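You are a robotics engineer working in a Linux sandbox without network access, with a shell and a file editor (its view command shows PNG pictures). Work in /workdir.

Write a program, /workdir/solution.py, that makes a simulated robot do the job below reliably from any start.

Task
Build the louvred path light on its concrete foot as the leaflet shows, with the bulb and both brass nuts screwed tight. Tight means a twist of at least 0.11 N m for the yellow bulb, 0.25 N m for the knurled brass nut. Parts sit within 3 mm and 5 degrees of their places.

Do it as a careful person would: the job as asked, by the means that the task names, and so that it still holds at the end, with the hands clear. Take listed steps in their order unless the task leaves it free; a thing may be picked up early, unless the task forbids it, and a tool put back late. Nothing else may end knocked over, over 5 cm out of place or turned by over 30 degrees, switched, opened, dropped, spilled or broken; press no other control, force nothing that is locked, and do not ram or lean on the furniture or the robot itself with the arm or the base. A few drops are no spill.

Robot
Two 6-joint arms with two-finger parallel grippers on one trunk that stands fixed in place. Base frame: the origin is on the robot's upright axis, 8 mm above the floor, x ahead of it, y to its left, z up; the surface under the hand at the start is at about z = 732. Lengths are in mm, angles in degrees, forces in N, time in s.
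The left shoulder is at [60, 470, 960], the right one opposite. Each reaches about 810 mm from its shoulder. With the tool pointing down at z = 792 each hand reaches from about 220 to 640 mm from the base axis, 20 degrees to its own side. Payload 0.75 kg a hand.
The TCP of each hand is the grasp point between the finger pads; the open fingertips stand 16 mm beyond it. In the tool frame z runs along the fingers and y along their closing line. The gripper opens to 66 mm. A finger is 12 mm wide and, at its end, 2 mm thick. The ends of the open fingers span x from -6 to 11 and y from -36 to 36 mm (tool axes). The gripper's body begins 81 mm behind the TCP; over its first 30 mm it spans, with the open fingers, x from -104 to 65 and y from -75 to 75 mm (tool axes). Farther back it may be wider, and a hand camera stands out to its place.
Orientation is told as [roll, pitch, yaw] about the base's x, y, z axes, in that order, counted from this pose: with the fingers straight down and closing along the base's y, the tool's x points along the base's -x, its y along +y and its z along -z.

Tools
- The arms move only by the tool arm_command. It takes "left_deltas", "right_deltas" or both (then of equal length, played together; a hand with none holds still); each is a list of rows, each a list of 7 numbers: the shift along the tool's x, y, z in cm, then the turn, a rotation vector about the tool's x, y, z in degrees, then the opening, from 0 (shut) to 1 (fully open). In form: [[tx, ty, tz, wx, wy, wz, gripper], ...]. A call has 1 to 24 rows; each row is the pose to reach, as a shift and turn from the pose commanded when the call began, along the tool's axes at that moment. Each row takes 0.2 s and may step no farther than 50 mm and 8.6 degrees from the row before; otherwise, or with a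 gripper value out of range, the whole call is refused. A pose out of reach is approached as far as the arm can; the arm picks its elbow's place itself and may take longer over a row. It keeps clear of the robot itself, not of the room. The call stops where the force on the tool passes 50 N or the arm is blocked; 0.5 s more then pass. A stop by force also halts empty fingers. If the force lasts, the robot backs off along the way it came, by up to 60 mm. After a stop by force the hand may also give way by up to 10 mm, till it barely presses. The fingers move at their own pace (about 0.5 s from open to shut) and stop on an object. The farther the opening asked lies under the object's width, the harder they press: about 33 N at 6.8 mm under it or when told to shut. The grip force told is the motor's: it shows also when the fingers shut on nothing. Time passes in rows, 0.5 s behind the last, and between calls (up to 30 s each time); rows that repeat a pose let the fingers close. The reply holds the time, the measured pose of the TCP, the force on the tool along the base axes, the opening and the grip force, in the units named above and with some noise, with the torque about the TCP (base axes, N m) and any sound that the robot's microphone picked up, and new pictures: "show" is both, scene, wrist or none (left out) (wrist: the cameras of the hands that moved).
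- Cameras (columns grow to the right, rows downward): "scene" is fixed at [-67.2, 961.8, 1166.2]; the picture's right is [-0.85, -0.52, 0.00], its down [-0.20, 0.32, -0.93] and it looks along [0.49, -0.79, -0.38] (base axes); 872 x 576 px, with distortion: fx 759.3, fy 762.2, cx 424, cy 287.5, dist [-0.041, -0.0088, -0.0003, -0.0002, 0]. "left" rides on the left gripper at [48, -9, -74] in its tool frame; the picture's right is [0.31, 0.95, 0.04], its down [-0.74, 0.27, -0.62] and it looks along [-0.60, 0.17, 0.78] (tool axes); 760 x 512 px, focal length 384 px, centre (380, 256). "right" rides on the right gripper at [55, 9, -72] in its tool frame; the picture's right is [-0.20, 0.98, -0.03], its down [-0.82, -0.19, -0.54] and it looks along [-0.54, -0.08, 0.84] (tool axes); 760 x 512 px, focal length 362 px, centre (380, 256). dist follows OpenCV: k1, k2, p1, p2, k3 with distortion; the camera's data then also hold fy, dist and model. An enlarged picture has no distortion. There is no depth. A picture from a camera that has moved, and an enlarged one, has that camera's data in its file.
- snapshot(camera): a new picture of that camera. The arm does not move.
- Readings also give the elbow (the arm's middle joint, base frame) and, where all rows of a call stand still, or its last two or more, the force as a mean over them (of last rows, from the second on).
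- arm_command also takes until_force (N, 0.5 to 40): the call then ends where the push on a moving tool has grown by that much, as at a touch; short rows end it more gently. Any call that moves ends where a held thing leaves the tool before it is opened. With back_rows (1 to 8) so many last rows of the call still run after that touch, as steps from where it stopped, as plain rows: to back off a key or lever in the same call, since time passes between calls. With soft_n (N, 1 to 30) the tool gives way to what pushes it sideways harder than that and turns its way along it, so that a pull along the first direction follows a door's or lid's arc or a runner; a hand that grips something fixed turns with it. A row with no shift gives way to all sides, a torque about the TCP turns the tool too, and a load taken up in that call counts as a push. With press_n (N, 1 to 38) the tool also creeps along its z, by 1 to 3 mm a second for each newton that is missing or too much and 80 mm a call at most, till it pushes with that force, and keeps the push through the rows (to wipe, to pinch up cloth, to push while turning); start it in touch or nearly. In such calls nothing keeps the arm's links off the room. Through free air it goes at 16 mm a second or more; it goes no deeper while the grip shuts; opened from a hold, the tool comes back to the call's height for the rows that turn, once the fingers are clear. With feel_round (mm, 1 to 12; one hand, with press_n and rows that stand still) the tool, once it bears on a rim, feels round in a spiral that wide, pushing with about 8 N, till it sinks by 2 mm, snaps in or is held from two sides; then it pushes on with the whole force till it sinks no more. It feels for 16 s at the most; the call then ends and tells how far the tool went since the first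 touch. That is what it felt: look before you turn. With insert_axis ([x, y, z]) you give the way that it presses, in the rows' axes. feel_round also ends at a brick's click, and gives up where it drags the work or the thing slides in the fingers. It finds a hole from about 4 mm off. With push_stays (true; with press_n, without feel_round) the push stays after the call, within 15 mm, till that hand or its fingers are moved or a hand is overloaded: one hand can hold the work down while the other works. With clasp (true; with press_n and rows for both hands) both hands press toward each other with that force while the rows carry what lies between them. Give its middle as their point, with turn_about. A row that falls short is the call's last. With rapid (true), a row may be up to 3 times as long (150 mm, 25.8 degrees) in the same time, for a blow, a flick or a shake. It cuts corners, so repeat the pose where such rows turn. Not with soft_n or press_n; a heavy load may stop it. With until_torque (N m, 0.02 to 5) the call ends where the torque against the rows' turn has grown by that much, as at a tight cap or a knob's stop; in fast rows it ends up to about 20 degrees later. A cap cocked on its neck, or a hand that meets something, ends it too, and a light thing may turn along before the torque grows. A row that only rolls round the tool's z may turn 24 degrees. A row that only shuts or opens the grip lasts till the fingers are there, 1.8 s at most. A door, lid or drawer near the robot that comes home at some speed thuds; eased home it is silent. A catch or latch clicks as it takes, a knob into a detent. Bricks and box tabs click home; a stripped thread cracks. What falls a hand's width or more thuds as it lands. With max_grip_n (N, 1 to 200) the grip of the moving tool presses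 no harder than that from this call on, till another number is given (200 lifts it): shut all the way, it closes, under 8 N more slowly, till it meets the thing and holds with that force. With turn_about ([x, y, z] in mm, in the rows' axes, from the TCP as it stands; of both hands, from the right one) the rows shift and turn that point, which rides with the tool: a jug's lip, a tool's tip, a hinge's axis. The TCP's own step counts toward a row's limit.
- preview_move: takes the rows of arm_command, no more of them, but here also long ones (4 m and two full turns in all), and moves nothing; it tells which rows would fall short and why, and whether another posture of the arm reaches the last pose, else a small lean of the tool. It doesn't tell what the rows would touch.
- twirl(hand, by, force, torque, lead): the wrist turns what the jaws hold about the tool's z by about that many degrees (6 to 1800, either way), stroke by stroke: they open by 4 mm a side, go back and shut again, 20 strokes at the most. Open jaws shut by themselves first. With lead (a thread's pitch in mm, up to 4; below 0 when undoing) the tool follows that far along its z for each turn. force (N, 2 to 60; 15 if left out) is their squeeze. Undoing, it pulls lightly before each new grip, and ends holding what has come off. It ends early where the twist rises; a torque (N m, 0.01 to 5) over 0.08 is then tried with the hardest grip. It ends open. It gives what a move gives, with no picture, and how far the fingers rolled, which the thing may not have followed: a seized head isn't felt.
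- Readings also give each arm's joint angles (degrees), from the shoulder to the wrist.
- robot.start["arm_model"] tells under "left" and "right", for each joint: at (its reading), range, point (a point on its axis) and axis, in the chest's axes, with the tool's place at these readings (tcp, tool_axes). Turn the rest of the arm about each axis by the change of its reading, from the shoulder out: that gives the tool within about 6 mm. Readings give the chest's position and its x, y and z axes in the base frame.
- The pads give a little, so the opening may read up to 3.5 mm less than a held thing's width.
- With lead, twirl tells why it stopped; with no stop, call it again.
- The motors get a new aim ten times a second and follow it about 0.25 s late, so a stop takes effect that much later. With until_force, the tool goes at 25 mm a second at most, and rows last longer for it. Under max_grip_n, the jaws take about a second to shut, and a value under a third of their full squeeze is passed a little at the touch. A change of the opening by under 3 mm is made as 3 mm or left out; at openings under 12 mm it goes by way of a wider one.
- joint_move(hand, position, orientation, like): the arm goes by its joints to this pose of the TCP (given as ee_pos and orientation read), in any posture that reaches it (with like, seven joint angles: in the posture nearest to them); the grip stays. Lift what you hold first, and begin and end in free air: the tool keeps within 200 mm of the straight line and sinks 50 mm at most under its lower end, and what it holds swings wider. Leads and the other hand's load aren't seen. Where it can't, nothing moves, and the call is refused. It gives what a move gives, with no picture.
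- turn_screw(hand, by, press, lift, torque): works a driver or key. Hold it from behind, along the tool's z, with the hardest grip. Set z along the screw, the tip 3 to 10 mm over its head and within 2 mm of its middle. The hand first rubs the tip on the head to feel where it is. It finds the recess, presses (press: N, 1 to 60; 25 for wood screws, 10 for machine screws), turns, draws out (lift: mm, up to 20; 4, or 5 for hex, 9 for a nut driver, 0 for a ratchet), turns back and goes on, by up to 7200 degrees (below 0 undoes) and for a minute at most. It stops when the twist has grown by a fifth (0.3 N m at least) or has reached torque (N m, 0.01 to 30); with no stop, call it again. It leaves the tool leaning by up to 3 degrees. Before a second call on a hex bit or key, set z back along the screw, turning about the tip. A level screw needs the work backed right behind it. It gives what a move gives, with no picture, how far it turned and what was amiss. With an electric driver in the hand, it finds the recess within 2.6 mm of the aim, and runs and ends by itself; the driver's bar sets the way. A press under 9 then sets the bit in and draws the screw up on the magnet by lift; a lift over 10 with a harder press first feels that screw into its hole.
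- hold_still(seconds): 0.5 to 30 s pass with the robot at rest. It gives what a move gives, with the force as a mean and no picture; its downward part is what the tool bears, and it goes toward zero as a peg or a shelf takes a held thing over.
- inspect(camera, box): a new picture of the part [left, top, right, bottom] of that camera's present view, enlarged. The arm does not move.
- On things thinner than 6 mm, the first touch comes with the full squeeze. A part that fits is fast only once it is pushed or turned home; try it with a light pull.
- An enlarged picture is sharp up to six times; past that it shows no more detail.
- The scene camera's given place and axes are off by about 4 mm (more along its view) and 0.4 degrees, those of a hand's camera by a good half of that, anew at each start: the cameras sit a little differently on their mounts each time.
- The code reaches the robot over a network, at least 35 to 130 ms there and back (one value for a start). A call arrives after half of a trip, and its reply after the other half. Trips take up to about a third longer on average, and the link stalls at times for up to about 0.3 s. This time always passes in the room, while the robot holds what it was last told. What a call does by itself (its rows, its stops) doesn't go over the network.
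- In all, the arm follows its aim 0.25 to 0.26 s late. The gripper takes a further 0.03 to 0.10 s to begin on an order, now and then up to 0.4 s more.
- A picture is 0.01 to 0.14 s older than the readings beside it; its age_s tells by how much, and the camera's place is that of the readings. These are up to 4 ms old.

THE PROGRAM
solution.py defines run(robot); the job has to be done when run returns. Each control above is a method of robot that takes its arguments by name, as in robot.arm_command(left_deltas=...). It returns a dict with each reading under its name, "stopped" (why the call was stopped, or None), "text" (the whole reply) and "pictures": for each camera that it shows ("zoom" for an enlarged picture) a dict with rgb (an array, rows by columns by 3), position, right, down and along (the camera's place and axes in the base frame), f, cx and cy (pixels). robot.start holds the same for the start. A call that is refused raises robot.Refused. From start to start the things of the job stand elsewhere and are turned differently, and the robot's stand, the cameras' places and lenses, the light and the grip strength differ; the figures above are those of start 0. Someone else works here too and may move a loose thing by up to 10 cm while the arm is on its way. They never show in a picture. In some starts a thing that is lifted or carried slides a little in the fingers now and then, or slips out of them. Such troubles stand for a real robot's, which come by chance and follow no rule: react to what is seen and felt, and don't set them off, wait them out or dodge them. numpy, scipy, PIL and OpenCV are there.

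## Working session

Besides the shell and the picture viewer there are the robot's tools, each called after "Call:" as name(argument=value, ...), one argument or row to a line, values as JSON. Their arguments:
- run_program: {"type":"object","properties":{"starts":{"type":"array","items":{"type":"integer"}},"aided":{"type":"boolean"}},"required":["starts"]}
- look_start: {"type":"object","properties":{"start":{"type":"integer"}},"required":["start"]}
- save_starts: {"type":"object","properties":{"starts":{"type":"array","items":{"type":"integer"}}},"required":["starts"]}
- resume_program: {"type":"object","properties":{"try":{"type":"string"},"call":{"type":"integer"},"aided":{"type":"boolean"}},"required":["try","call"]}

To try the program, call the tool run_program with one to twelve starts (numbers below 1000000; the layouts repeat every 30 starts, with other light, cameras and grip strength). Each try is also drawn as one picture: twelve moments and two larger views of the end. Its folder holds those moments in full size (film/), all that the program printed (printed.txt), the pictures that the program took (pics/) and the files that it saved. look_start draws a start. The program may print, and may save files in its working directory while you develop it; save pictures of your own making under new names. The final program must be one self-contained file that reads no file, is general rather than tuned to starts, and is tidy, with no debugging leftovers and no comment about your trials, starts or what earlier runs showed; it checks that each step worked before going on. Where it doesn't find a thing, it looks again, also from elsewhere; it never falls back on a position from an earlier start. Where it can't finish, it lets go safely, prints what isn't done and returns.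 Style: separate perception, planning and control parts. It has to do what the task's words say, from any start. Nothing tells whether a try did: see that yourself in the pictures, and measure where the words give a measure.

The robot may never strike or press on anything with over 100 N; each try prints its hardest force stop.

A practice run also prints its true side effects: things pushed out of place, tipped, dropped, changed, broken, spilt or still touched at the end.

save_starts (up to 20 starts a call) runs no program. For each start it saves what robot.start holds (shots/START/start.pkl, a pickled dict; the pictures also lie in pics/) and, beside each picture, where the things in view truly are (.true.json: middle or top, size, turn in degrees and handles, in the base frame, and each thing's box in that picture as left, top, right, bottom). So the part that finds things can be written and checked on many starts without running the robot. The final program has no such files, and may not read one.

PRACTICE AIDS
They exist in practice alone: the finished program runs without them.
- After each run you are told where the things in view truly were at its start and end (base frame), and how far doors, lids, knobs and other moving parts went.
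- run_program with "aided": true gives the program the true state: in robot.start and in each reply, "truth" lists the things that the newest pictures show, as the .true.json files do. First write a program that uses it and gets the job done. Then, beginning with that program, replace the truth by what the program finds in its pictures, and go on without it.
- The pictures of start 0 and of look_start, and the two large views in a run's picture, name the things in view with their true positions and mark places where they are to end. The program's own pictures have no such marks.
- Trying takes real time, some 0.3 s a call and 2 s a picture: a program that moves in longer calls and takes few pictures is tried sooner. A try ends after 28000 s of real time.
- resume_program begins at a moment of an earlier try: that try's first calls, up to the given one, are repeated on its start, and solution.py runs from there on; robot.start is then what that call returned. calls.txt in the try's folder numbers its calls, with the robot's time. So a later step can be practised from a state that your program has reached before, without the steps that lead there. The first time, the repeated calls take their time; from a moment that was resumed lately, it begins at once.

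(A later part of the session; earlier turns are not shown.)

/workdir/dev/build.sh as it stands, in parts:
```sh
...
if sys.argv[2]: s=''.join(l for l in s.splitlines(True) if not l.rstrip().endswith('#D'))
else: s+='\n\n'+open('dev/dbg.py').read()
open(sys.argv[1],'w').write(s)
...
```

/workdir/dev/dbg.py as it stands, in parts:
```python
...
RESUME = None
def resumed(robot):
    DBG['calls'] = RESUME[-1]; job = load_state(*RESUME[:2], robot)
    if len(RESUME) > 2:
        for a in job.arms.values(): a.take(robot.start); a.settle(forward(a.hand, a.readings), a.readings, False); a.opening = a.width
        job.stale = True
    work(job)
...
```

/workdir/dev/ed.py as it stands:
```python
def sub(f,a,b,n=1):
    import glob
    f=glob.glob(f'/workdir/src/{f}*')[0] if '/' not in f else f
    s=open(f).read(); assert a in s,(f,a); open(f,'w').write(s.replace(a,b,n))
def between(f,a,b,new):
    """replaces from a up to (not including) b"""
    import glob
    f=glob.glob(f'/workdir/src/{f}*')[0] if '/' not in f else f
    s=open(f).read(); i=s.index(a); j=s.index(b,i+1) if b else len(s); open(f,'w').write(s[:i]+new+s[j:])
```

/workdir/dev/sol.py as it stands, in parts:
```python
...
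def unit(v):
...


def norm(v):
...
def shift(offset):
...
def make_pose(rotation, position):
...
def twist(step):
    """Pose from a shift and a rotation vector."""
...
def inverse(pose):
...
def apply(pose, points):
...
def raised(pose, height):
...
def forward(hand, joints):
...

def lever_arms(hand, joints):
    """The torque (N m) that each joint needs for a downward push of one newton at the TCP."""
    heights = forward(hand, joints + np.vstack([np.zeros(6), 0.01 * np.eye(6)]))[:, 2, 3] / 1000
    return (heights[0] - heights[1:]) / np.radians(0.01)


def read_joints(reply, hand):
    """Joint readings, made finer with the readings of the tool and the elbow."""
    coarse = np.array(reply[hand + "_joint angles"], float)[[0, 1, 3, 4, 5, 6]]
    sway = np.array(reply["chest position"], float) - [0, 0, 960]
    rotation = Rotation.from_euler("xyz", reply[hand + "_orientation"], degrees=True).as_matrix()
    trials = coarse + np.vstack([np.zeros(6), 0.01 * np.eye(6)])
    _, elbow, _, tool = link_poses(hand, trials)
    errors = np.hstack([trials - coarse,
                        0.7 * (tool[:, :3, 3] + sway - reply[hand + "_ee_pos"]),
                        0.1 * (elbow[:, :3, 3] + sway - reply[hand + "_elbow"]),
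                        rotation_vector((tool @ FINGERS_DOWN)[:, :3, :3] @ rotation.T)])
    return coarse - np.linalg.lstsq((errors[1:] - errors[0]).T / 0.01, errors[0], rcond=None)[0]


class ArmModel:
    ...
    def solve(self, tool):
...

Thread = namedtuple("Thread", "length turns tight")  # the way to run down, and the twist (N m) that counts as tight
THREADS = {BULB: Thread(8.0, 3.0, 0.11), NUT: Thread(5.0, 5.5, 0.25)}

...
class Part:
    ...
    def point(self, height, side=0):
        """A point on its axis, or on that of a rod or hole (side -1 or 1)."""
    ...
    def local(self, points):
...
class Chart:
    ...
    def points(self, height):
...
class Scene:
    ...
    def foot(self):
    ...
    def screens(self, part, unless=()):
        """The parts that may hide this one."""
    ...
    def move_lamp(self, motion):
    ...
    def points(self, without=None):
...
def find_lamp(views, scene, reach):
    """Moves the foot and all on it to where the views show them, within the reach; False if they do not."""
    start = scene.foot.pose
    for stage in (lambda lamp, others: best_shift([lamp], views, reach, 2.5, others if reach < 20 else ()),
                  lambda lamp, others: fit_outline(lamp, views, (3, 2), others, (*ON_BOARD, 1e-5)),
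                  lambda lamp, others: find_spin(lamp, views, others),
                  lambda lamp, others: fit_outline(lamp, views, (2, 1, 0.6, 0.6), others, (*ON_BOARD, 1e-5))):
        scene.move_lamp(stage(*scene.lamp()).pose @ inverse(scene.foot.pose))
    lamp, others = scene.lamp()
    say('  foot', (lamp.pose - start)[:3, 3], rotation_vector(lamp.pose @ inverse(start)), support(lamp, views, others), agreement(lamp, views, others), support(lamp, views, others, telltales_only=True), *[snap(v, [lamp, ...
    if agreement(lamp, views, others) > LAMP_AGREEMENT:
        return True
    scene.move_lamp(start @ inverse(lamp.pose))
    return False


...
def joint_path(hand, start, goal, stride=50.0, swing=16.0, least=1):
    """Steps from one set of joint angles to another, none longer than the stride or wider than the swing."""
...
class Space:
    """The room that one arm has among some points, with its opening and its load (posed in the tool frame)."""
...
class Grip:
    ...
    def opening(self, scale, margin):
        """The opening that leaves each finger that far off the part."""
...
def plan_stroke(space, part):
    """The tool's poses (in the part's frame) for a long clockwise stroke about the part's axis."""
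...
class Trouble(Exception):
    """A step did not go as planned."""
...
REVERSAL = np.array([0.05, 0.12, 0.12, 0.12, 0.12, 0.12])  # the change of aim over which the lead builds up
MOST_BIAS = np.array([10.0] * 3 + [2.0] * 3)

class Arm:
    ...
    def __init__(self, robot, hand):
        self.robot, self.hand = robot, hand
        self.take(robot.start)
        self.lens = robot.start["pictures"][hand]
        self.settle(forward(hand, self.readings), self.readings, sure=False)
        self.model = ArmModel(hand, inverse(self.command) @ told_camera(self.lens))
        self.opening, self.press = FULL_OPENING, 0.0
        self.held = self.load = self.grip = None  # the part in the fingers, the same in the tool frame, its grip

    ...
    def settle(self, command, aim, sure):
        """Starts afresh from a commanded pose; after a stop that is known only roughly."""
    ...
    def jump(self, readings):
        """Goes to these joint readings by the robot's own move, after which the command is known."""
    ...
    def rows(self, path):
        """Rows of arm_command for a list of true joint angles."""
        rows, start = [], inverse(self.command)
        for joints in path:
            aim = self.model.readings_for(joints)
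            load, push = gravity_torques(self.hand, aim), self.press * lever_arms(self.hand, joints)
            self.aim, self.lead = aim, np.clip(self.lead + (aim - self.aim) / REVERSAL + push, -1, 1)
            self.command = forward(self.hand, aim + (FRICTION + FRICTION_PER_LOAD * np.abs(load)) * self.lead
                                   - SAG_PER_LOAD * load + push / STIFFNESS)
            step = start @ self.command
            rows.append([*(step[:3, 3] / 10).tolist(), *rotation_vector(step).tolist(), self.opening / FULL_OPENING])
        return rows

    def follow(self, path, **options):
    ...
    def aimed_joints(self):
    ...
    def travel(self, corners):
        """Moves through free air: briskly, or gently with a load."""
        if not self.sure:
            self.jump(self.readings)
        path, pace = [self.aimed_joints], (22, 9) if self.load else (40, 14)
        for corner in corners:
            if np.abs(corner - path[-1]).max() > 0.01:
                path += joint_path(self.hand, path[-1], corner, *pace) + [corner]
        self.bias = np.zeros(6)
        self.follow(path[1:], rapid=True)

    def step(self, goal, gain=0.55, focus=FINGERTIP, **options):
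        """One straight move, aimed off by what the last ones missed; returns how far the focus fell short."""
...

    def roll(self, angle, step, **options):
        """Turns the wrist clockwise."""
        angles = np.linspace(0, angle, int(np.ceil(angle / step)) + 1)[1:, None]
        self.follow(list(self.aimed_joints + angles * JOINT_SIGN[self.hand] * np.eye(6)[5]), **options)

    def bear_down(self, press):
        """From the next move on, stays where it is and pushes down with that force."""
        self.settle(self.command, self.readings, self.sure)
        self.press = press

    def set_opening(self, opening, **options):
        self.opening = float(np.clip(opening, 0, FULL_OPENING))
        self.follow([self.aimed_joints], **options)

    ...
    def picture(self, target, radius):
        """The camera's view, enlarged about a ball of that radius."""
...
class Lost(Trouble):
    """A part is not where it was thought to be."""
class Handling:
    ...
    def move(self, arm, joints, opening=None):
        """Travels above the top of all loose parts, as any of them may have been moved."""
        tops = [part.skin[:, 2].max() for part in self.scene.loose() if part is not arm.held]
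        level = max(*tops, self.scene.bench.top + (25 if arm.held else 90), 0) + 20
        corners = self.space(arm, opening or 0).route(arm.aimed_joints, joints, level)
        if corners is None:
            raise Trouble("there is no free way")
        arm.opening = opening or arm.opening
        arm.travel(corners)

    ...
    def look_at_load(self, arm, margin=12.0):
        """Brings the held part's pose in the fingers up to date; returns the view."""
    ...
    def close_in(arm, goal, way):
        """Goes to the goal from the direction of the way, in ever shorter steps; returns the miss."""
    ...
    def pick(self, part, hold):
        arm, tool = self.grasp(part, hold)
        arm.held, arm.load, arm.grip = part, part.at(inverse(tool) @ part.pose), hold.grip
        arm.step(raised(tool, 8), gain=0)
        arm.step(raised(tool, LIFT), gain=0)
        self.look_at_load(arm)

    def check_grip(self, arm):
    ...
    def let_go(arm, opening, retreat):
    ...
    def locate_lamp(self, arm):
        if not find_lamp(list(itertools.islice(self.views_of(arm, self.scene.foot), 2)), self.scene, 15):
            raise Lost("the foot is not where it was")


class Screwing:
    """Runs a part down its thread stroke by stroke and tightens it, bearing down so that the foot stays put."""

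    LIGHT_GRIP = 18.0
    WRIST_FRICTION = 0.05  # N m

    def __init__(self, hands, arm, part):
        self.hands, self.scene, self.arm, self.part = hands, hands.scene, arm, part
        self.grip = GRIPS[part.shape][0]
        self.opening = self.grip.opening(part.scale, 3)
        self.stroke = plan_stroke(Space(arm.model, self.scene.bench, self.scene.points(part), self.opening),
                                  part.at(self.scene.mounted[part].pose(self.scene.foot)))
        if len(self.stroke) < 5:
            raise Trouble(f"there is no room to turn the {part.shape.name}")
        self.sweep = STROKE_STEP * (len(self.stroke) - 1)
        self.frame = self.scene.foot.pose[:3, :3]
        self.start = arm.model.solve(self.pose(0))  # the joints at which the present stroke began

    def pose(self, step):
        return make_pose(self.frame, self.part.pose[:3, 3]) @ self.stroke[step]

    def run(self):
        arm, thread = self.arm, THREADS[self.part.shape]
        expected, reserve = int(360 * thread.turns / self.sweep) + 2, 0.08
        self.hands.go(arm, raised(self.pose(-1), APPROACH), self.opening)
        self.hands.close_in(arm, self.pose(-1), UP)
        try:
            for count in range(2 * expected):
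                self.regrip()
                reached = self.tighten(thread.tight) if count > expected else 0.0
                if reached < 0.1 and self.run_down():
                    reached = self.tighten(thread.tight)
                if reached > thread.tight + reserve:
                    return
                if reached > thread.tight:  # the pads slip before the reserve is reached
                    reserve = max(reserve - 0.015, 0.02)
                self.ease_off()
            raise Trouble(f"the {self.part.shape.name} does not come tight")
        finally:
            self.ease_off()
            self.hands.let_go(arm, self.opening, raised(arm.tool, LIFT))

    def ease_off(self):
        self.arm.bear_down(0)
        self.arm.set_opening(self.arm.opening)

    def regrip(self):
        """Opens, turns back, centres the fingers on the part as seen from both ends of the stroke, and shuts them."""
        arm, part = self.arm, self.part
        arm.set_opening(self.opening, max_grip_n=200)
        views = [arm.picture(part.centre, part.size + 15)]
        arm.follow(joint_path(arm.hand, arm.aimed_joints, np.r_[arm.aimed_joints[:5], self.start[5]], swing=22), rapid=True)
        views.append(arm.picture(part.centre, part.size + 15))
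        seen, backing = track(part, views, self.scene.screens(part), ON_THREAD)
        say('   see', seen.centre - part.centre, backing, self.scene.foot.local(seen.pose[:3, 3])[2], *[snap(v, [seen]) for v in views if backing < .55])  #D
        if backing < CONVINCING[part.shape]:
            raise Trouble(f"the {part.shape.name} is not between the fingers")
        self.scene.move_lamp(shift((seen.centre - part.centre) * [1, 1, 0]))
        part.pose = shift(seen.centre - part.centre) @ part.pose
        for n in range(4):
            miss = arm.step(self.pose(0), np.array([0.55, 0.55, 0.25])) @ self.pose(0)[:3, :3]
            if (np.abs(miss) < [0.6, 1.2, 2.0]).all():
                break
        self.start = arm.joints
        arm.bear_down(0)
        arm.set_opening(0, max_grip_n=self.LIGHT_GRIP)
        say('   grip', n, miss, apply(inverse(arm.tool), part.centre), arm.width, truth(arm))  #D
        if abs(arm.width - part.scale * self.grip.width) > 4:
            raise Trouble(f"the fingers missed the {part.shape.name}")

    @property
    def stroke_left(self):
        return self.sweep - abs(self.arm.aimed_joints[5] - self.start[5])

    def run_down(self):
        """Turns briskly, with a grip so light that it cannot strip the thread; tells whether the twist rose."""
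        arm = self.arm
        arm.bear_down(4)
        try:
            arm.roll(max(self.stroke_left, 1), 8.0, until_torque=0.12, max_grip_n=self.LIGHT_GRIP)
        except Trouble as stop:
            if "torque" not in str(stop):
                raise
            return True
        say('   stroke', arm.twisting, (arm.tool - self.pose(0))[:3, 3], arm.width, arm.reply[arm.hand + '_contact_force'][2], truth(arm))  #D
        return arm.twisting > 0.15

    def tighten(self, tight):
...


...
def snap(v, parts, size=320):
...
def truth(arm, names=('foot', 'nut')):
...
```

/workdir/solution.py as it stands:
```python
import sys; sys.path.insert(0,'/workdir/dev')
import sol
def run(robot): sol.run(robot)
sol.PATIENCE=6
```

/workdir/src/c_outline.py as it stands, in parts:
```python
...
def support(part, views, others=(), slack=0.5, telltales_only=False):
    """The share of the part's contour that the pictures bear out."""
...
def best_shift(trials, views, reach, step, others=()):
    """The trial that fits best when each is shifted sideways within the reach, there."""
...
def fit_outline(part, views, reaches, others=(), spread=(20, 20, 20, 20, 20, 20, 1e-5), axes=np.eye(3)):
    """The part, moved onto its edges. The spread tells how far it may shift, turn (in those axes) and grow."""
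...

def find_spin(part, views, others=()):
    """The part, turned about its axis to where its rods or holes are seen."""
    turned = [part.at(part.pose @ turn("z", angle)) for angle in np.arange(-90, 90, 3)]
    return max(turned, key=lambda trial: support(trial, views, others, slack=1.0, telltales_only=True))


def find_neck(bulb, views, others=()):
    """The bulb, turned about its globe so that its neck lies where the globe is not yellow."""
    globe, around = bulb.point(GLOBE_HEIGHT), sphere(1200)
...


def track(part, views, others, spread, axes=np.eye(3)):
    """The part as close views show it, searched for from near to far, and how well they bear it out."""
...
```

Call:
run_program(
  starts=[2,3,4,6,10,11],
)

```text
start 2: the program ran to its end; ended at 1261 s after 1052 calls; force stops 0; side effects: none; picture: runs/042_start2/film.png
truly, at the start (base frame, mm): concrete lamp foot middle [502.0, 60.0, 820.0], turned -102.0 degrees; tinted lamp jar middle [640.0, 126.0, 794.0], turned -70.0 degrees; white spacer tube middle [402.0, -204.0, 765.0], turned -14.0 degrees; white spacer tube middle [351.0, -116.0, 765.0], turned -111.0 degrees; green louvre ring middle [435.0, 358.0, 759.0], turned 67.0 degrees; white spacer tube middle [626.0, 26.0, 765.0], turned 39.0 degrees; white spacer tube middle [427.0, -51.0, 765.0], turned 12.0 degrees; green louvre ring middle [645.0, 325.0, 759.0], turned -160.0 degrees; white spacer tube middle [366.0, -46.0, 765.0], turned 7.0 degrees; white spacer tube middle [522.0, -291.0, 746.0], turned 173.0 degrees; black lamp hood middle [595.0, -155.0, 773.0], turned -151.0 degrees; yellow bulb middle [486.0, 189.0, 768.0], turned 12.0 degrees; knurled brass nut middle [347.0, 59.0, 747.0], turned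 18.0 degrees; knurled brass nut middle [429.0, -184.0, 758.0], turned 158.0 degrees; path light board middle [509.0, 75.0, 751.0], turned -96.0 degrees
truly, at the end (base frame, mm): concrete lamp foot middle [488.0, 216.0, 820.0], turned -118.0 degrees; tinted lamp jar middle [488.0, 216.0, 832.0], turned -121.0 degrees; white spacer tube middle [468.0, 178.0, 865.0], turned -80.0 degrees; green louvre ring middle [488.0, 217.0, 811.0], turned 62.0 degrees; white spacer tube middle [468.0, 178.0, 803.0], turned 106.0 degrees; green louvre ring middle [489.0, 216.0, 842.0], turned -118.0 degrees; white spacer tube middle [469.0, 178.0, 834.0], turned 104.0 degrees; black lamp hood middle [489.0, 217.0, 888.0], turned -118.0 degrees; knurled brass nut middle [468.0, 178.0, 890.0], turned -12.0 degrees; knurled brass nut middle [487.0, -139.0, 758.0], turned 165.0 degrees; black lamp holder middle [711.0, 593.0, 768.0], turned -64.0 degrees
Stopped because the fingers did not get round the nut. Not done: nut.

start 3: the program ran to its end; ended at 1358 s after 1048 calls; force stops 0; side effects: none; picture: runs/042_start3/film.png
truly, at the start (base frame, mm): concrete lamp foot middle [473.0, 41.0, 823.0], turned -109.0 degrees; tinted lamp jar middle [388.0, 185.0, 798.0], turned -16.0 degrees; white spacer tube middle [435.0, -324.0, 758.0], turned -7.0 degrees; white spacer tube middle [593.0, 36.0, 769.0], turned 124.0 degrees; green louvre ring middle [404.0, 366.0, 759.0], turned -51.0 degrees; white spacer tube middle [255.0, -257.0, 751.0], turned -97.0 degrees; white spacer tube middle [359.0, 106.0, 769.0], turned -44.0 degrees; green louvre ring middle [666.0, 307.0, 759.0], turned 80.0 degrees; white spacer tube middle [327.0, 163.0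, 758.0], turned -154.0 degrees; white spacer tube middle [343.0, -33.0, 769.0], turned -83.0 degrees; black lamp hood middle [492.0, -191.0, 777.0], turned 133.0 degrees; yellow bulb middle [345.0, 13.0, 772.0], turned 77.0 degrees; knurled brass nut middle [284.0, -102.0, 751.0], turned 155.0 degrees; knurled brass nut middle [373.0, -234.0, 762.0], turned -112.0 degrees; path light board middle [469.0, 19.0, 755.0], turned -100.0 degrees
truly, at the end (base frame, mm): concrete lamp foot middle [540.0, 276.0, 823.0], turned -20.0 degrees; green louvre ring middle [539.0, 277.0, 814.0], turned -20.0 degrees; green louvre ring middle [540.0, 277.0, 845.0], turned 159.0 degrees; black lamp hood middle [541.0, 276.0, 889.0], turned -20.0 degrees; knurled brass nut middle [580.0, 262.0, 891.0], turned -148.0 degrees; knurled brass nut middle [500.0, 291.0, 891.0], turned -123.0 degrees; black lamp holder middle [673.0, 536.0, 772.0], turned -63.0 degrees; black lamp holder middle [703.0, 477.0, 772.0], turned -63.0 degrees; four-hole block middle [721.0, 523.0, 753.0], turned -63.0 degrees
The path light is built; the bulb and both nuts are tight.

start 4: the program ran to its end; ended at 988 s after 762 calls; force stops 3, the hardest at 76 N; side effects: pl hood is still touched; pl nut1 is still touched; picture: runs/042_start4/film.png
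truly, at the start (base frame, mm): concrete lamp foot middle [415.0, 195.0, 816.0], turned -91.0 degrees; tinted lamp jar middle [246.0, 323.0, 789.0], turned -116.0 degrees; white spacer tube middle [309.0, -115.0, 747.0], turned -136.0 degrees; white spacer tube middle [235.0, 199.0, 747.0], turned -164.0 degrees; green louvre ring middle [242.0, 489.0, 753.0], turned -148.0 degrees; white spacer tube middle [439.0, -159.0, 747.0], turned -52.0 degrees; white spacer tube middle [306.0, 18.0, 759.0], turned 7.0 degrees; green louvre ring middle [492.0, 487.0, 753.0], turned -50.0 degrees; white spacer tube middle [370.0, -133.0, 759.0], turned -71.0 degrees; white spacer tube middle [267.0, 30.0, 740.0], turned -68.0 degrees; black lamp hood middle [510.0, 74.0, 768.0], turned 123.0 degrees; yellow bulb middle [622.0, 391.0, 748.0], turned -122.0 degrees; knurled brass nut middle [508.0, -95.0, 752.0], turned 87.0 degrees; knurled brass nut middle [419.0, -99.0, 752.0], turned -51.0 degrees; path light board middle [402.0, 200.0, 745.0], turned -77.0 degrees; path light leaflet middle [774.0, 320.0, 865.0], turned -72.0 degrees
truly, at the end (base frame, mm): concrete lamp foot middle [389.0, 261.0, 818.0], turned 39.0 degrees; white spacer tube middle [354.0, 232.0, 833.0], turned -27.0 degrees; green louvre ring middle [389.0, 260.0, 841.0], turned 39.0 degrees; white spacer tube middle [354.0, 233.0, 865.0], turned 65.0 degrees; green louvre ring middle [389.0, 260.0, 808.0], turned 39.0 degrees; black lamp hood middle [391.0, 261.0, 887.0], turned -141.0 degrees; knurled brass nut middle [508.0, -96.0, 752.0], turned 87.0 degrees; knurled brass nut middle [425.0, 291.0, 888.0], turned -20.0 degrees; path light board middle [402.0, 199.0, 745.0], turned -77.0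 degrees; path light leaflet middle [774.0, 320.0, 865.0], turned -72.0 degrees
Stopped because stopped in row 4 (left hand): the force on the tool passed its limit at 76 N (the readings are from after the stop); the commanded pose is now the measured one. Not done: nut, nut.
The left hand stays where it is: stopped in row 4 (left hand): the force on the tool passed its limit at 71 N (the readings are from after the stop); the commanded pose is now the measured one.

start 6: the program ran to its end; ended at 1112 s after 880 calls; force stops 0; side effects: none; picture: runs/042_start6/film.png
truly, at the start (base frame, mm): concrete lamp foot middle [438.0, 216.0, 832.0], turned -61.0 degrees; tinted lamp jar middle [526.0, 283.0, 805.0], turned -4.0 degrees; white spacer tube middle [323.0, -63.0, 775.0], turned -73.0 degrees; white spacer tube middle [298.0, 121.0, 775.0], turned 92.0 degrees; green louvre ring middle [291.0, 450.0, 769.0], turned -126.0 degrees; white spacer tube middle [546.0, 192.0, 775.0], turned 136.0 degrees; white spacer tube middle [272.0, -6.0, 756.0], turned -84.0 degrees; green louvre ring middle [518.0, 498.0, 767.0], turned -90.0 degrees; white spacer tube middle [262.0, 227.0, 775.0], turned 12.0 degrees; white spacer tube middle [378.0, -34.0, 775.0], turned -157.0 degrees; black lamp hood middle [518.0, 63.0, 784.0], turned 103.0 degrees; yellow bulb middle [280.0, 272.0, 789.0], turned 23.0 degrees; knurled brass nut middle [320.0, -164.0, 757.0], turned 39.0 degrees; knurled brass nut middle [426.0, -100.0, 768.0], turned 22.0 degrees; path light board middle [406.0, 210.0, 761.0], turned -79.0 degrees
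truly, at the end (base frame, mm): concrete lamp foot middle [434.0, 218.0, 832.0], turned -62.0 degrees; tinted lamp jar middle [434.0, 219.0, 844.0], turned -19.0 degrees; green louvre ring middle [433.0, 218.0, 823.0], turned -62.0 degrees; white spacer tube middle [413.0, 258.0, 814.0], turned 159.0 degrees; white spacer tube middle [412.0, 257.0, 878.0], turned 170.0 degrees; green louvre ring middle [434.0, 218.0, 855.0], turned -62.0 degrees; white spacer tube middle [413.0, 258.0, 846.0], turned 166.0 degrees; black lamp hood middle [434.0, 217.0, 901.0], turned 118.0 degrees; knurled brass nut middle [455.0, 179.0, 903.0], turned -165.0 degrees; knurled brass nut middle [413.0, 258.0, 903.0], turned 179.0 degrees; amber bulb middle [549.0, 720.0, 781.0], turned -128.0 degrees; path light board middle [405.0, 210.0, 761.0], turned -79.0 degrees; black lamp holder middle [483.0, 770.0, 778.0], turned -128.0 degrees
The path light is built; the bulb and both nuts are tight.

start 10: the program ran to its end; ended at 1192 s after 917 calls; force stops 0; side effects: none; picture: runs/042_start10/film.png
truly, at the start (base frame, mm): concrete lamp foot middle [481.0, 217.0, 812.0], turned -105.0 degrees; tinted lamp jar middle [491.0, 336.0, 787.0], turned 59.0 degrees; white spacer tube middle [568.0, 302.0, 758.0], turned -20.0 degrees; white spacer tube middle [404.0, 0.0, 758.0], turned -61.0 degrees; green louvre ring middle [337.0, 533.0, 748.0], turned -161.0 degrees; white spacer tube middle [395.0, -32.0, 758.0], turned -146.0 degrees; white spacer tube middle [312.0, -56.0, 747.0], turned 35.0 degrees; green louvre ring middle [603.0, 438.0, 752.0], turned 98.0 degrees; white spacer tube middle [371.0, -16.0, 758.0], turned -87.0 degrees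; white spacer tube middle [346.0, -139.0, 747.0], turned -163.0 degrees; black lamp hood middle [566.0, -3.0, 766.0], turned 13.0 degrees; yellow bulb middle [323.0, 317.0, 761.0], turned -166.0 degrees; knurled brass nut middle [541.0, -115.0, 751.0], turned -148.0 degrees; knurled brass nut middle [435.0, -91.0, 751.0], turned 159.0 degrees; path light board middle [470.0, 200.0, 744.0], turned -88.0 degrees
truly, at the end (base frame, mm): concrete lamp foot middle [476.0, 167.0, 812.0], turned 63.0 degrees; tinted lamp jar middle [475.0, 168.0, 824.0], turned 178.0 degrees; white spacer tube middle [495.0, 205.0, 795.0], turned -110.0 degrees; white spacer tube middle [457.0, 130.0, 795.0], turned 87.0 degrees; green louvre ring middle [475.0, 168.0, 834.0], turned -117.0 degrees; white spacer tube middle [456.0, 129.0, 825.0], turned 5.0 degrees; green louvre ring middle [475.0, 167.0, 803.0], turned -118.0 degrees; white spacer tube middle [457.0, 129.0, 856.0], turned -12.0 degrees; black lamp hood middle [476.0, 166.0, 878.0], turned -117.0 degrees; knurled brass nut middle [541.0, -115.0, 751.0], turned -148.0 degrees; knurled brass nut middle [496.0, 205.0, 880.0], turned 48.0 degrees; black lamp holder middle [620.0, 661.0, 761.0], turned -40.0 degrees; path light board middle [470.0, 200.0, 744.0], turned -88.0 degrees
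Stopped because the foot is not where it was. Not done: nut, nut.

start 11: the program ran to its end; ended at 1298 s after 925 calls; force stops 0; side effects: none; picture: runs/042_start11/film.png
truly, at the start (base frame, mm): concrete lamp foot middle [460.0, 209.0, 815.0], turned -81.0 degrees; tinted lamp jar middle [571.0, 299.0, 788.0], turned -175.0 degrees; white spacer tube middle [543.0, 217.0, 757.0], turned 90.0 degrees; white spacer tube middle [297.0, -143.0, 745.0], turned 17.0 degrees; green louvre ring middle [285.0, 485.0, 751.0], turned 98.0 degrees; white spacer tube middle [427.0, -99.0, 757.0], turned -73.0 degrees; white spacer tube middle [466.0, 320.0, 757.0], turned -146.0 degrees; green louvre ring middle [520.0, 499.0, 751.0], turned 119.0 degrees; white spacer tube middle [373.0, -95.0, 757.0], turned 19.0 degrees; white spacer tube middle [505.0, -108.0, 757.0], turned -67.0 degrees; black lamp hood middle [565.0, 44.0, 766.0], turned 85.0 degrees; yellow bulb middle [385.0, 120.0, 757.0], turned 149.0 degrees; knurled brass nut middle [528.0, -59.0, 750.0], turned 75.0 degrees; knurled brass nut middle [405.0, -61.0, 750.0], turned 47.0 degrees; path light board middle [431.0, 220.0, 743.0], turned -85.0 degrees; path light leaflet middle [780.0, 261.0, 863.0], turned -80.0 degrees
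truly, at the end (base frame, mm): concrete lamp foot middle [404.0, 242.0, 815.0], turned -88.0 degrees; tinted lamp jar middle [404.0, 242.0, 827.0], turned 152.0 degrees; white spacer tube middle [406.0, 197.0, 797.0], turned 73.0 degrees; white spacer tube middle [405.0, 197.0, 862.0], turned 27.0 degrees; green louvre ring middle [404.0, 242.0, 806.0], turned 91.0 degrees; white spacer tube middle [405.0, 196.0, 829.0], turned 45.0 degrees; green louvre ring middle [404.0, 241.0, 838.0], turned 91.0 degrees; black lamp hood middle [403.0, 242.0, 886.0], turned 92.0 degrees; knurled brass nut middle [406.0, 197.0, 887.0], turned -101.0 degrees; knurled brass nut middle [403.0, 287.0, 887.0], turned 100.0 degrees; path light board middle [431.0, 218.0, 743.0], turned -85.0 degrees; amber bulb middle [564.0, 742.0, 763.0], turned -113.0 degrees; black lamp holder middle [487.0, 776.0, 760.0], turned -113.0 degrees
The path light is built; the bulb and both nuts are tight.
```

```bash
cd /workdir; dev/sm 042 16 | cut -c1-135
```

```text
== 042_start10 b18 j185 t216 t255 r294 t320 t356 r393 t420 t455 h490 n517 
174 tight .11 .35 (-0.0 .4 -0.1) 8.10 
661 TROUBLE the fingers missed the nut
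693 tight? .18 .24 .17 .20 .24 .27 .28 .21 .21 .28 .27 .24 (-1.3 .2 -2.4) 13.60 
704 !! stopped in row 11 (left hand): the held thing left the tool
709 TROUBLE stopped in row 11 (left hand): the held thing left the tool
732 tight? (-4.5 -3.3 -5.4) 5.90 
743 !! stopped in row 9 (left hand): the held thing left the tool
748 TROUBLE stopped in row 9 (left hand): the held thing left the tool
779 tight? .26 .25 .22 .24 .23 .24 .16 .19 (-0.2 2.0 -4.0) 6.60 
790 !! stopped in row 24 (left hand): the held thing left the tool
795 TROUBLE stopped in row 24 (left hand): the held thing left the tool
814 !! stopped in row 11 (left hand): the held thing left the tool
819 TROUBLE stopped in row 11 (left hand): the held thing left the tool
844 tight? (-6.8 -3.9 -6.0) 7.20 
864 tight? .18 .26 .24 .18 .17 .13 .14 .19 (-2.5 -0.3 -0.6) 3.40 
884 tight? .25 .25 .19 .23 .24 .22 .21 .20 (-0.6 2.9 2.4) 5.30 
== 042_start11 b18 j233 t267 t306 r372 t398 t435 r472 t500 t565 h601 n629 n763 
222 tight .07 .53 (-0.5 -0.5 .0) 10.30 
310 TROUBLE the tube is not where it was
752 tight .19 .15 .24 .26 .30 .29 .32 .28 .40 .41 .40 (-0.1 1.1 -0.7) 7.70 
885 tight? .03 -0.01 -0.02 .04 -0.01 .00 (-0.9 -0.1 -0.8) 4.70 
913 tight .12 .15 .13 .10 .13 .18 .18 .21 .21 .31 .24 .30 .34 .36 .35 .42 (-1.2 -0.3 3.0) 10.50 
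== 042_start2 b18 j304 t334 t373 r413 t439 t475 r513 t539 t602 h669 n727 n892 
110 TROUBLE the bulb has moved
293 tight .14 .08 .54 (-0.5 .3 -1.1) 8.10 
881 tight -0.00 .07 .09 .08 .11 .13 .11 .15 .17 .14 .16 .17 .20 .22 .22 .22 .27 .29 .28 .27 .28 .29 .33 .37 .39 .40 (-3.2 -7.0 -0.6) 6.
897 TROUBLE the nut is not where it was
938 TROUBLE the fingers did not get round the nut
== 042_start3 b18 j258 t291 t329 r367 t392 t428 r465 t491 t555 h620 n678 n809 
63 TROUBLE the bulb has moved
247 tight .05 .08 .07 .41 (0.2 -0.3 .9) 9.50 
798 tight? .12 .19 .19 .21 .19 .24 .29 .34 .42 .23 .18 .21 .15 .16 (0.1 1.6 -4.0) 9.40 
942 !! stopped in row 1 (left hand): the held thing left the tool
947 TROUBLE stopped in row 1 (left hand): the held thing left the tool
978 !! stopped in row 1 (left hand): the held thing left the tool
983 TROUBLE stopped in row 1 (left hand): the held thing left the tool
988 TROUBLE the foot is not where it was
1036 tight .25 .33 .31 .35 .31 .35 .39 .38 (-0.4 1.2 -0.7) 5.20 
== 042_start4 b18 j196 t228 t266 r305 t332 t369 r407 t434 t469 h534 n561 
170 tight? (0.3 1.5 -1.2) 5.20 
185 tight .09 .07 .32 (0.0 -0.1 2.7) 9.10 
680 TROUBLE the fingers missed the nut
684 TROUBLE the foot is not where it was
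713 TROUBLE the nut is not on its seat
755 TROUBLE the nut did not go onto its seat
756 !! stops so far: 1
756 !! stopped in row 14 (left hand): the arm was blocked
756 TROUBLE stopped in row 14 (left hand): the arm was blocked
757 !! stops so far: 1
758 !! stops so far: 2, the hardest at 66 N
758 !! stopped in row 7 (left hand): the force on the tool passed its limit at 66 N (the readings are from after the stop)
758 TROUBLE stopped in row 7 (left hand): the force on the tool passed its limit at 66 N (the readings are from after the stop)
759 !! stops so far: 2, the hardest at 66 N
760 !! stops so far: 3, the hardest at 76 N
760 !! stopped in row 4 (left hand): the force on the tool passed its limit at 76 N (the readings are from after the stop)
== 042_start6 b18 j207 t240 t278 r316 t369 t406 r443 t472 t510 h545 n574 n712 
196 tight .07 .15 .69 (-0.3 .6 -0.3) 8.80 
701 tight .16 .20 .21 .22 .25 .29 .28 .26 .30 .28 .36 .36 .37 .40 (1.4 2.8 -2.2) 6.90 
868 tight .25 .22 .26 .30 .29 .37 .31 .38 .41 .40 (0.9 1.8 -1.0) 7.10 
```

```bash
cd /workdir && dev/lr 042_3 915 990 xx | cut -c1-130; echo; dev/lr 042_4 660 760 xx | grep -v 'still\|station' | cut -c1-130
```

```text
918 see (-0.2 0.4 -0.9) 0.74 132.57
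920 grip 0 (0.2 0.4 0.5) (-0.3 -0.2 13.9) 19.60 
922 stroke 0.03 (-0.1 1.0 -1.2) 19.60 5.30 
927 see (-0.1 0.3 -0.8) 0.74 131.74
929 grip 0 (0.4 -0.3 -0.4) (0.2 -0.2 14.6) 20.40 
931 stroke -0.00 (-0.4 0.4 -0.4) 20.40 5.90 
936 see (-0.2 0.1 -0.8) 0.74 130.91
939 grip 1 (0.4 0.1 -1.7) (0.6 -0.1 12.2) 20.40 
941 stroke 0.04 (3.2 8.7 -3.8) 13.20 8.10 
942 !! stopped in row 1 (left hand): the held thing left the tool
947 TROUBLE stopped in row 1 (left hand): the held thing left the tool
947 station (0.0 0.0 0.0) []
952 foot (-5.9 4.5 -0.6) (-0.3 0.1 6.6) 0.54 0.45 0.54 #115 #116
953 seat nut (-0.3 0.2 -0.2) 0.60 0.74 #117
959 closed in (0.5 0.4 -0.3)
963 see (0.4 0.2 0.7) 0.47 131.44 #118 #119
968 grip 3 (-0.2 1.3 0.3) (0.8 1.4 14.7) 18.40 
969 !! stopped in row 3 (left hand): the torque grew by the amount asked
978 !! stopped in row 1 (left hand): the held thing left the tool
983 TROUBLE stopped in row 1 (left hand): the held thing left the tool
983 station (0.0 0.0 0.0) []
988 foot (-4.5 10.1 0.0) (-0.2 -0.1 -0.7) 0.20 0.09 0.39 #120 #121
988 TROUBLE the foot is not where it was

661 see (-0.2 -0.1 -0.5) 0.70 131.82
663 grip 0 (0.3 0.3 -0.7) (0.2 0.0 13.2) 21.40 
665 stroke 0.08 (-0.5 0.3 -4.3) 18.80 5.60 
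670 see (-9.2 0.2 0.6) 0.42 132.39 #84 #85
675 grip 3 (2.7 2.2 1.8) (1.7 0.9 16.2) 0.00 
680 TROUBLE the fingers missed the nut
684 foot (5.6 -15.3 0.1) (-0.2 -0.0 28.5) 0.16 0.08 0.32 #86 #87
684 TROUBLE the foot is not where it was
703 foot (-22.6 -61.7 -0.8) (0.3 -0.2 -62.8) 0.36 0.44 0.12 #88 #89
708 foot (-0.1 0.4 0.3) (0.3 0.3 -22.4) 0.42 0.35 0.16 #90 #91
709 seat nut (-0.2 0.2 -3.5) 0.25 0.13 #92
711 seat nut (0.1 -0.0 -0.4) 0.16 0.12 #93
713 seat nut (0.4 -0.0 2.3) 0.92 0.12 #94
713 TROUBLE the nut is not on its seat
732 foot (-0.2 -0.0 0.2) (-0.1 0.2 11.7) 0.43 0.50 0.38 #95 #96
732 found nut[447. 132. 756.]0.0:0.28 nut[779. -128. 745.]-0.0:0.22
732 found nut[423. 139. 887.]1.0:0.62 nut[384. 79. 800.]0.9:0.19
737 foot (0.1 -0.1 -0.2) (0.1 -0.2 0.7) 0.51 0.46 0.55 #97 #98
737 take nut (422.9 139.1 887.4) 0.25 left True
739 look nut (-0.1 0.2 0.0) 0.11 0.66 #99
744 closed in (-0.3 -0.7 0.6)
745 grasped w 21.3 32.8
748 load nut (-0.4 -0.0 -0.4) (0.0 -4.3 0.0) 0.55 #100
750 load nut (0.6 -0.2 0.7) (-0.3 -2.8 -0.2) 0.44 #101
755 rod 10 (3.0 1.4 0.2) 0.10 #102 #103
755 TROUBLE the nut did not go onto its seat
756 !! stops so far: 1
756 !! stopped in row 14 (left hand): the arm was blocked
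756 TROUBLE stopped in row 14 (left hand): the arm was blocked
757 !! stops so far: 1
758 !! stops so far: 2, the hardest at 66 N
758 !! stopped in row 7 (left hand): the force on the tool passed its limit at 66 N (the readings are from after the stop)
758 TROUBLE stopped in row 7 (left hand): the force on the tool passed its limit at 66 N (the readings are from after the stop)
759 !! stops so far: 2, the hardest at 66 N
760 !! stops so far: 3, the hardest at 76 N
760 !! stopped in row 4 (left hand): the force on the tool passed its limit at 76 N (the readings are from after the stop)
760 TROUBLE stopped in row 4 (left hand): the force on the tool passed its limit at 76 N (the readings are from after the stop)
```

```bash
cd /workdir && dev/lr 042_2 892 1060 xx | grep -v 'still\|station' | cut -c1-130 | head -32; for s in 2 3 4 6 10 11; do grep 'closed in' runs/042_start$s/log.txt | tr -d '()' | awk -v s=$s '{m=sqrt($4*$4+$5*$5+$6*$6); if(m>1.9 && !(s==2&&$1>900)) print s,$0}'; done
```

```text
892 seat nut (-0.1 -0.3 -0.6) 1.34 0.74 #107
892 MARK nut t 1046.50
892 take nut (426.1 -183.6 757.4) 3.00 right False
895 look nut (11.5 -2.1 -0.0) 0.06 0.09 #108
897 look nut (4.8 1.8 0.1) 0.06 0.07 #109
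897 TROUBLE the nut is not where it was
916 foot (-0.3 -0.3 0.1) (0.0 -0.1 0.5) 0.51 0.47 0.70 #110 #111
916 found nut[485. -140. 758.]1.0:0.75 nut[419. 187. 756.]-1.0:0.34
921 foot (0.3 0.2 -0.4) (-0.1 0.2 -0.3) 0.58 0.45 0.66 #112 #113
921 take nut (484.7 -140.1 757.6) 3.06 right False
924 look nut (-0.1 0.1 0.1) 0.14 0.66 #114
934 closed in (-0.2 0.9 -4.3)
938 TROUBLE the fingers did not get round the nut
938 take nut (484.6 -140.0 757.8) 3.30 right False
940 look nut (0.1 0.2 0.1) 0.17 0.68 #115
950 closed in (-1.8 -0.6 -4.2)
954 TROUBLE the fingers did not get round the nut
954 take nut (484.7 -139.7 757.9) 3.29 right False
956 look nut (-1.0 -0.4 0.0) 0.01 0.78 #116
966 closed in (0.5 -0.4 -4.1)
970 TROUBLE the fingers did not get round the nut
970 take nut (483.7 -140.1 757.9) 3.41 right False
972 look nut (-0.1 -0.2 0.1) 0.02 0.71 #117
982 closed in (2.7 -1.5 -3.3)
986 TROUBLE the fingers did not get round the nut
986 take nut (483.6 -140.3 758.0) 3.51 right False
988 look nut (-0.4 0.6 0.2) 0.22 0.63 #118
998 closed in (-2.5 0.1 -2.8)
999 grasped w 19.8 32.8
1002 load nut (-2.6 0.1 -2.3) (0.1 -0.2 -0.1) 0.69 #119
1004 load nut (-2.5 0.1 -2.4) (0.1 -0.3 -0.1) 0.68 #120
1013 closed in (-1.2 -1.2 0.3)
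2 88   closed in -2.3 -1.2 -1.0
3 833   closed in -1.3 -1.1 1.2
6 482   closed in -1.7 0.6 1.9
6 735   closed in 0.0 -1.9 1.9
```

```bash
cd /workdir && cat > /tmp/e6.py <<'EOF'
import sys,re,glob; sys.path.insert(0,'dev')
from ed import *
between('a_g','def lever_arms','def read_joints','''def push_torques(hand, joints, force):
    """The torque (N m) that each joint needs for the TCP to push with a force."""
    places = forward(hand, joints + np.vstack([np.zeros(6), 0.01 * np.eye(6)]))[:, :3, 3] / 1000
    return (places[1:] - places[0]) @ force / np.radians(0.01)


''')
sub('g_c','self.press * lever_arms(self.hand, joints)','push_torques(self.hand, joints, self.press)')
sub('g_c','self.opening, self.press = FULL_OPENING, 0.0','self.opening, self.press = FULL_OPENING, np.zeros(3)')
between('g_c','    def bear_down','    def set_opening','''    def push(self, force):
        """From the next move on, stays where it is and pushes with that force."""
        self.settle(self.command, self.readings, self.sure)
        self.press = force

''')
sub('g_c','''        if not self.sure:
            self.jump(self.readings)
''','')
sub('g_c','MOST_BIAS = np.array([10.0]','MOST_BIAS = np.array([13.0]')
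between('g_c','    def roll','    def push','''    def roll(self, angle, **options):
        """Turns the wrist clockwise."""
        angles = np.linspace(0, angle, int(np.ceil(angle / 6)) + 1)[1:, None]
        self.follow(list(self.aimed_joints + angles * JOINT_SIGN[self.hand] * np.eye(6)[5]), **options)

''')
sub('h_h','''        tops = [part''','''        if not all(each.sure for each in self.arms.values()):
            for each in self.arms.values():  # a stop of one arm halts both
                each.jump(each.readings)
        tops = [part''')
sub('h_h','''        arm.step(raised(tool, LIFT), gain=0)
        self.look_at_load(arm)
''','''        miss = arm.step(raised(tool, LIFT), gain=0)
        say('  lifted', miss)  #D
        if miss[2] > 12:
            arm.step(tool, gain=0)
            self.let_go(arm, hold.opening, hold.before)
            raise Lost(f"the {part.shape.name} is held fast")
        self.look_at_load(arm)
''')
sub('a_s','''Thread = namedtuple("Thread", "length turns tight")  # the way to run down, and the twist (N m) that counts as tight
THREADS = {BULB: Thread(8.0, 3.0, 0.11), NUT: Thread(5.0, 5.5, 0.25)}''','''# The way to run down, the twist (N m) that counts as tight, and the grip (N) that cannot strip the thread.
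Thread = namedtuple("Thread", "length turns tight safe_grip")
THREADS = {BULB: Thread(8.0, 3.0, 0.11, 18.0), NUT: Thread(5.0, 5.5, 0.25, 200.0)}''')
between('h_h','class Screwing',None,'''class Screwing:
    """Runs a part down its thread stroke by stroke and tightens it.

    The hand bears down towards the middle of the foot's base, so that the foot does not turn along.
    """

    WRIST_FRICTION = 0.05  # N m
    SNUG = 0.07            # N m

    def __init__(self, hands, arm, part):
        self.hands, self.scene, self.arm, self.part = hands, hands.scene, arm, part
        self.grip, self.thread = GRIPS[part.shape][0], THREADS[part.shape]
        self.opening = self.grip.opening(part.scale, 3)
        self.stroke = plan_stroke(Space(arm.model, self.scene.bench, self.scene.points(part), self.opening),
                                  part.at(self.scene.mounted[part].pose(self.scene.foot)))
        if len(self.stroke) < 5:
            raise Trouble(f"there is no room to turn the {part.shape.name}")
        self.sweep = STROKE_STEP * (len(self.stroke) - 1)
        self.start, self.width = arm.model.solve(self.pose(0)), 0.0  # the joints and opening when the stroke began

    def pose(self, step):
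        return make_pose(self.scene.foot.pose[:3, :3], self.part.pose[:3, 3]) @ self.stroke[step]

    def run(self):
        self.hands.go(self.arm, raised(self.pose(-1), APPROACH), self.opening)
        self.hands.close_in(self.arm, self.pose(-1), UP)
        try:
            self.turn_home()
        finally:
            self.ease_off()
            self.hands.let_go(self.arm, self.opening, raised(self.arm.tool, LIFT))

    def turn_home(self):
        """Where the pads or the foot slip before the twist has a good reserve, it tries other pushes."""
        attempts, snug = [(10, 0.08), (16, 0.07), (6, 0.06), (13, 0.04), (20, 0.03), (9, 0.02)], False
        for _ in range(int(500 * self.thread.turns / self.sweep) + 8):
            self.regrip()
            while self.can_turn():
                if not snug:
                    snug = self.run_down()
                    continue
                reached = self.tighten(attempts[0][0])
                snug = reached > self.SNUG
                if snug and reached > self.thread.tight + attempts.pop(0)[1]:
                    return
                if snug:
                    break
            if not attempts:
                break
            self.ease_off()
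        raise Trouble(f"the {self.part.shape.name} does not come tight")

    def bear_down(self, force):
        self.arm.push(force * unit(self.scene.foot.point(-30) - self.part.centre))

    def ease_off(self):
        self.bear_down(0)
        self.arm.set_opening(self.arm.opening)

    def regrip(self):
        """Opens, turns back, centres the fingers on the part as seen from both ends of the stroke, and shuts them."""
        arm, part = self.arm, self.part
        arm.set_opening(self.opening, max_grip_n=200)
        views = [arm.picture(part.centre, part.size + 15)]
        turned_back = np.r_[arm.aimed_joints[:5], self.start[5]]
        arm.follow(joint_path(arm.hand, arm.aimed_joints, turned_back, swing=22), rapid=True)
        views.append(arm.picture(part.centre, part.size + 15))
        seen, backing = track(part, views, self.scene.screens(part), ON_THREAD)
        say('   see', seen.centre - part.centre, backing, self.scene.foot.local(seen.pose[:3, 3])[2], *[snap(v, [seen]) for v in views if backing < .55])  #D
        if backing < CONVINCING[part.shape] + 0.08:
            raise Trouble(f"the {part.shape.name} is not between the fingers")
        self.scene.move_lamp(shift((seen.centre - part.centre) * [1, 1, 0]))
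        part.pose = shift(seen.centre - part.centre) @ part.pose
        for _ in range(5):
            miss = arm.step(self.pose(0), np.array([0.55, 0.55, 0.25])) @ self.pose(0)[:3, :3]
            if (np.abs(miss) < [0.6, 1.2, 2.0]).all():
                break
        self.start = arm.joints
        self.bear_down(0)
        arm.set_opening(0, max_grip_n=self.thread.safe_grip)
        self.width = arm.width
        say('   grip', _, miss, apply(inverse(arm.tool), part.centre), arm.width, truth(arm))  #D
        if abs(arm.width - part.scale * self.grip.width) > 4:
            raise Trouble(f"the fingers missed the {part.shape.name}")

    @property
    def stroke_left(self):
        return self.sweep - abs(self.arm.aimed_joints[5] - self.start[5])

    def can_turn(self):
        """Whether some of the stroke is left and the pads are still well on the part."""
        strayed = (self.arm.tool - self.pose(0))[:3, 3]
        return self.stroke_left > 1 and strayed[2] > -4.5 and norm(strayed[:2]) < 5 and self.arm.width > self.width - 1.6

    def turn(self, angle):
        """Turns on; returns the twist that the part then bears."""
        self.arm.roll(min(angle, self.stroke_left))
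        return self.arm.twisting - self.WRIST_FRICTION

    def run_down(self):
        """Turns till the twist rises, which gives True, or till a new grip is needed."""
        self.bear_down(3)
        while self.can_turn():
            if self.turn(12) > self.SNUG:
                say('   snug', self.arm.twisting, (self.arm.tool - self.pose(0))[:3, 3], truth(self.arm))  #D
                return True
        say('   stroke', self.stroke_left, self.arm.twisting, (self.arm.tool - self.pose(0))[:3, 3], self.arm.width, self.arm.reply[self.arm.hand + '_contact_force'], truth(self.arm))  #D
        return False

    def tighten(self, push):
        """Turns on by small steps till well past tight, or till the twist grows no more; returns the twist reached."""
        tight, twists, means = self.thread.tight, [], [0.0]
        self.bear_down(push)
        while self.can_turn():
            twists.append(self.turn(1.5))
            means.append(sum(twists[-3:]) / 3)
            if twists[-1] > tight + 0.18 or means[-1] > tight + 0.12:
                say('  tight', push, *twists[-12:], (self.arm.tool - self.pose(0))[:3, 3], self.arm.reply[self.arm.hand + '_contact_force'], truth(self.arm))  #D
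                return max(twists[-1], means[-1])
            if len(twists) > 5 and (means[-1] < 0.04 or max(means[-5:]) < max(means[:-5]) + 0.005):
                break
        say('  tight?', push, *twists[-12:], (self.arm.tool - self.pose(0))[:3, 3], self.arm.reply[self.arm.hand + '_contact_force'], truth(self.arm))  #D
        return max(means)
''')
between('c_o','def find_spin','def find_neck','''def find_spin(part, views, others=()):
    """The part, turned about its axis to where its telltales are seen."""
    reach = 180 if sum(rider.shape in (TUBE, NUT) for rider in part.riders) % 2 else 90
    turned = [part.at(part.pose @ turn("z", angle)) for angle in np.arange(-reach, reach, 3)]
    return max(turned, key=lambda trial: support(trial, views, others, slack=1.0, telltales_only=True))


''')
between('d_f','''    start = scene.foot.pose
    for stage''','''    lamp, others = scene.lamp()
    say''','''    start, spread = scene.foot.pose, (*ON_BOARD, 1e-5)

    def move_to(seen):
        scene.move_lamp(seen.pose @ inverse(scene.foot.pose))
        return scene.lamp()

    lamp, others = scene.lamp()
    lamp, others = move_to(best_shift([lamp], views, reach, 2.5, others if reach < 40 else ()))
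    lamp, others = move_to(fit_outline(lamp, views, (3, 2, 1), others, spread))
    if support(lamp, views, others, telltales_only=True) < 0.45:
        lamp, others = move_to(find_spin(lamp, views, others))
    move_to(fit_outline(lamp, views, (2, 1, 0.6, 0.6), others, spread))
''')
sub('h_h','self.scene, 15):','self.scene, 35):')
EOF
python3 /tmp/e6.py && grep -n "part = Part(part.shape" src/c_outline.py
```

```text
117:        part = Part(part.shape, frame @ twist(step[:6]) @ inverse(frame) @ part.pose @ sink, part.scale * (1 + step[6]))
```

```bash
cd /workdir && python3 - <<'EOF'
import sys; sys.path.insert(0,'dev')
from ed import *
sub('c_o','''        part = Part(part.shape, frame @ twist(step[:6]) @ inverse(frame) @ part.pose @ sink, part.scale * (1 + step[6]))
''','''        pose = frame @ twist(step[:6]) @ inverse(frame) @ part.pose @ sink
        part = replace(part, pose=pose, scale=part.scale * (1 + step[6]))
''')
sub('dev/dbg.py','''    if len(RESUME) > 2:''','''    for a in job.arms.values(): a.press = np.zeros(3)
    if len(RESUME) > 2:''')
EOF
dev/use 042_start10 517 && echo "sol.PATIENCE=1" >> solution.py
```

```text
(no output)
```

Call:
resume_program(
  try="042_start10",
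  call=517,
)

```text
start 10: the program ran to its end; ended at 1165 s after 533 calls; force stops 0; side effects: none; picture: runs/043_start10/film.png
truly, at the start (base frame, mm): concrete lamp foot middle [481.0, 217.0, 812.0], turned -105.0 degrees; tinted lamp jar middle [491.0, 336.0, 787.0], turned 59.0 degrees; white spacer tube middle [568.0, 302.0, 758.0], turned -20.0 degrees; white spacer tube middle [404.0, 0.0, 758.0], turned -61.0 degrees; green louvre ring middle [337.0, 533.0, 748.0], turned -161.0 degrees; white spacer tube middle [395.0, -32.0, 758.0], turned -146.0 degrees; white spacer tube middle [312.0, -56.0, 747.0], turned 35.0 degrees; green louvre ring middle [603.0, 438.0, 752.0], turned 98.0 degrees; white spacer tube middle [371.0, -16.0, 758.0], turned -87.0 degrees; white spacer tube middle [346.0, -139.0, 747.0], turned -163.0 degrees; black lamp hood middle [566.0, -3.0, 766.0], turned 13.0 degrees; yellow bulb middle [323.0, 317.0, 761.0], turned -166.0 degrees; knurled brass nut middle [541.0, -115.0, 751.0], turned -148.0 degrees; knurled brass nut middle [435.0, -91.0, 751.0], turned 159.0 degrees; path light board middle [470.0, 200.0, 744.0], turned -88.0 degrees
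truly, at the end (base frame, mm): concrete lamp foot middle [517.0, 310.0, 812.0], turned -160.0 degrees; tinted lamp jar middle [517.0, 310.0, 824.0], turned -44.0 degrees; white spacer tube middle [477.0, 295.0, 795.0], turned 28.0 degrees; white spacer tube middle [556.0, 325.0, 795.0], turned -134.0 degrees; green louvre ring middle [517.0, 310.0, 834.0], turned 20.0 degrees; white spacer tube middle [557.0, 324.0, 825.0], turned 142.0 degrees; white spacer tube middle [477.0, 295.0, 856.0], turned -33.0 degrees; green louvre ring middle [517.0, 310.0, 803.0], turned 19.0 degrees; white spacer tube middle [477.0, 296.0, 825.0], turned -53.0 degrees; black lamp hood middle [516.0, 310.0, 878.0], turned 19.0 degrees; yellow bulb middle [517.0, 310.0, 815.0], turned -23.0 degrees; knurled brass nut middle [542.0, -114.0, 751.0], turned -147.0 degrees; knurled brass nut middle [477.0, 296.0, 880.0], turned -49.0 degrees; black lamp holder middle [620.0, 661.0, 761.0], turned -40.0 degrees; path light board middle [471.0, 202.0, 744.0], turned -88.0 degrees
Stopped because the nut is not between the fingers. Not done: nut, nut.
```

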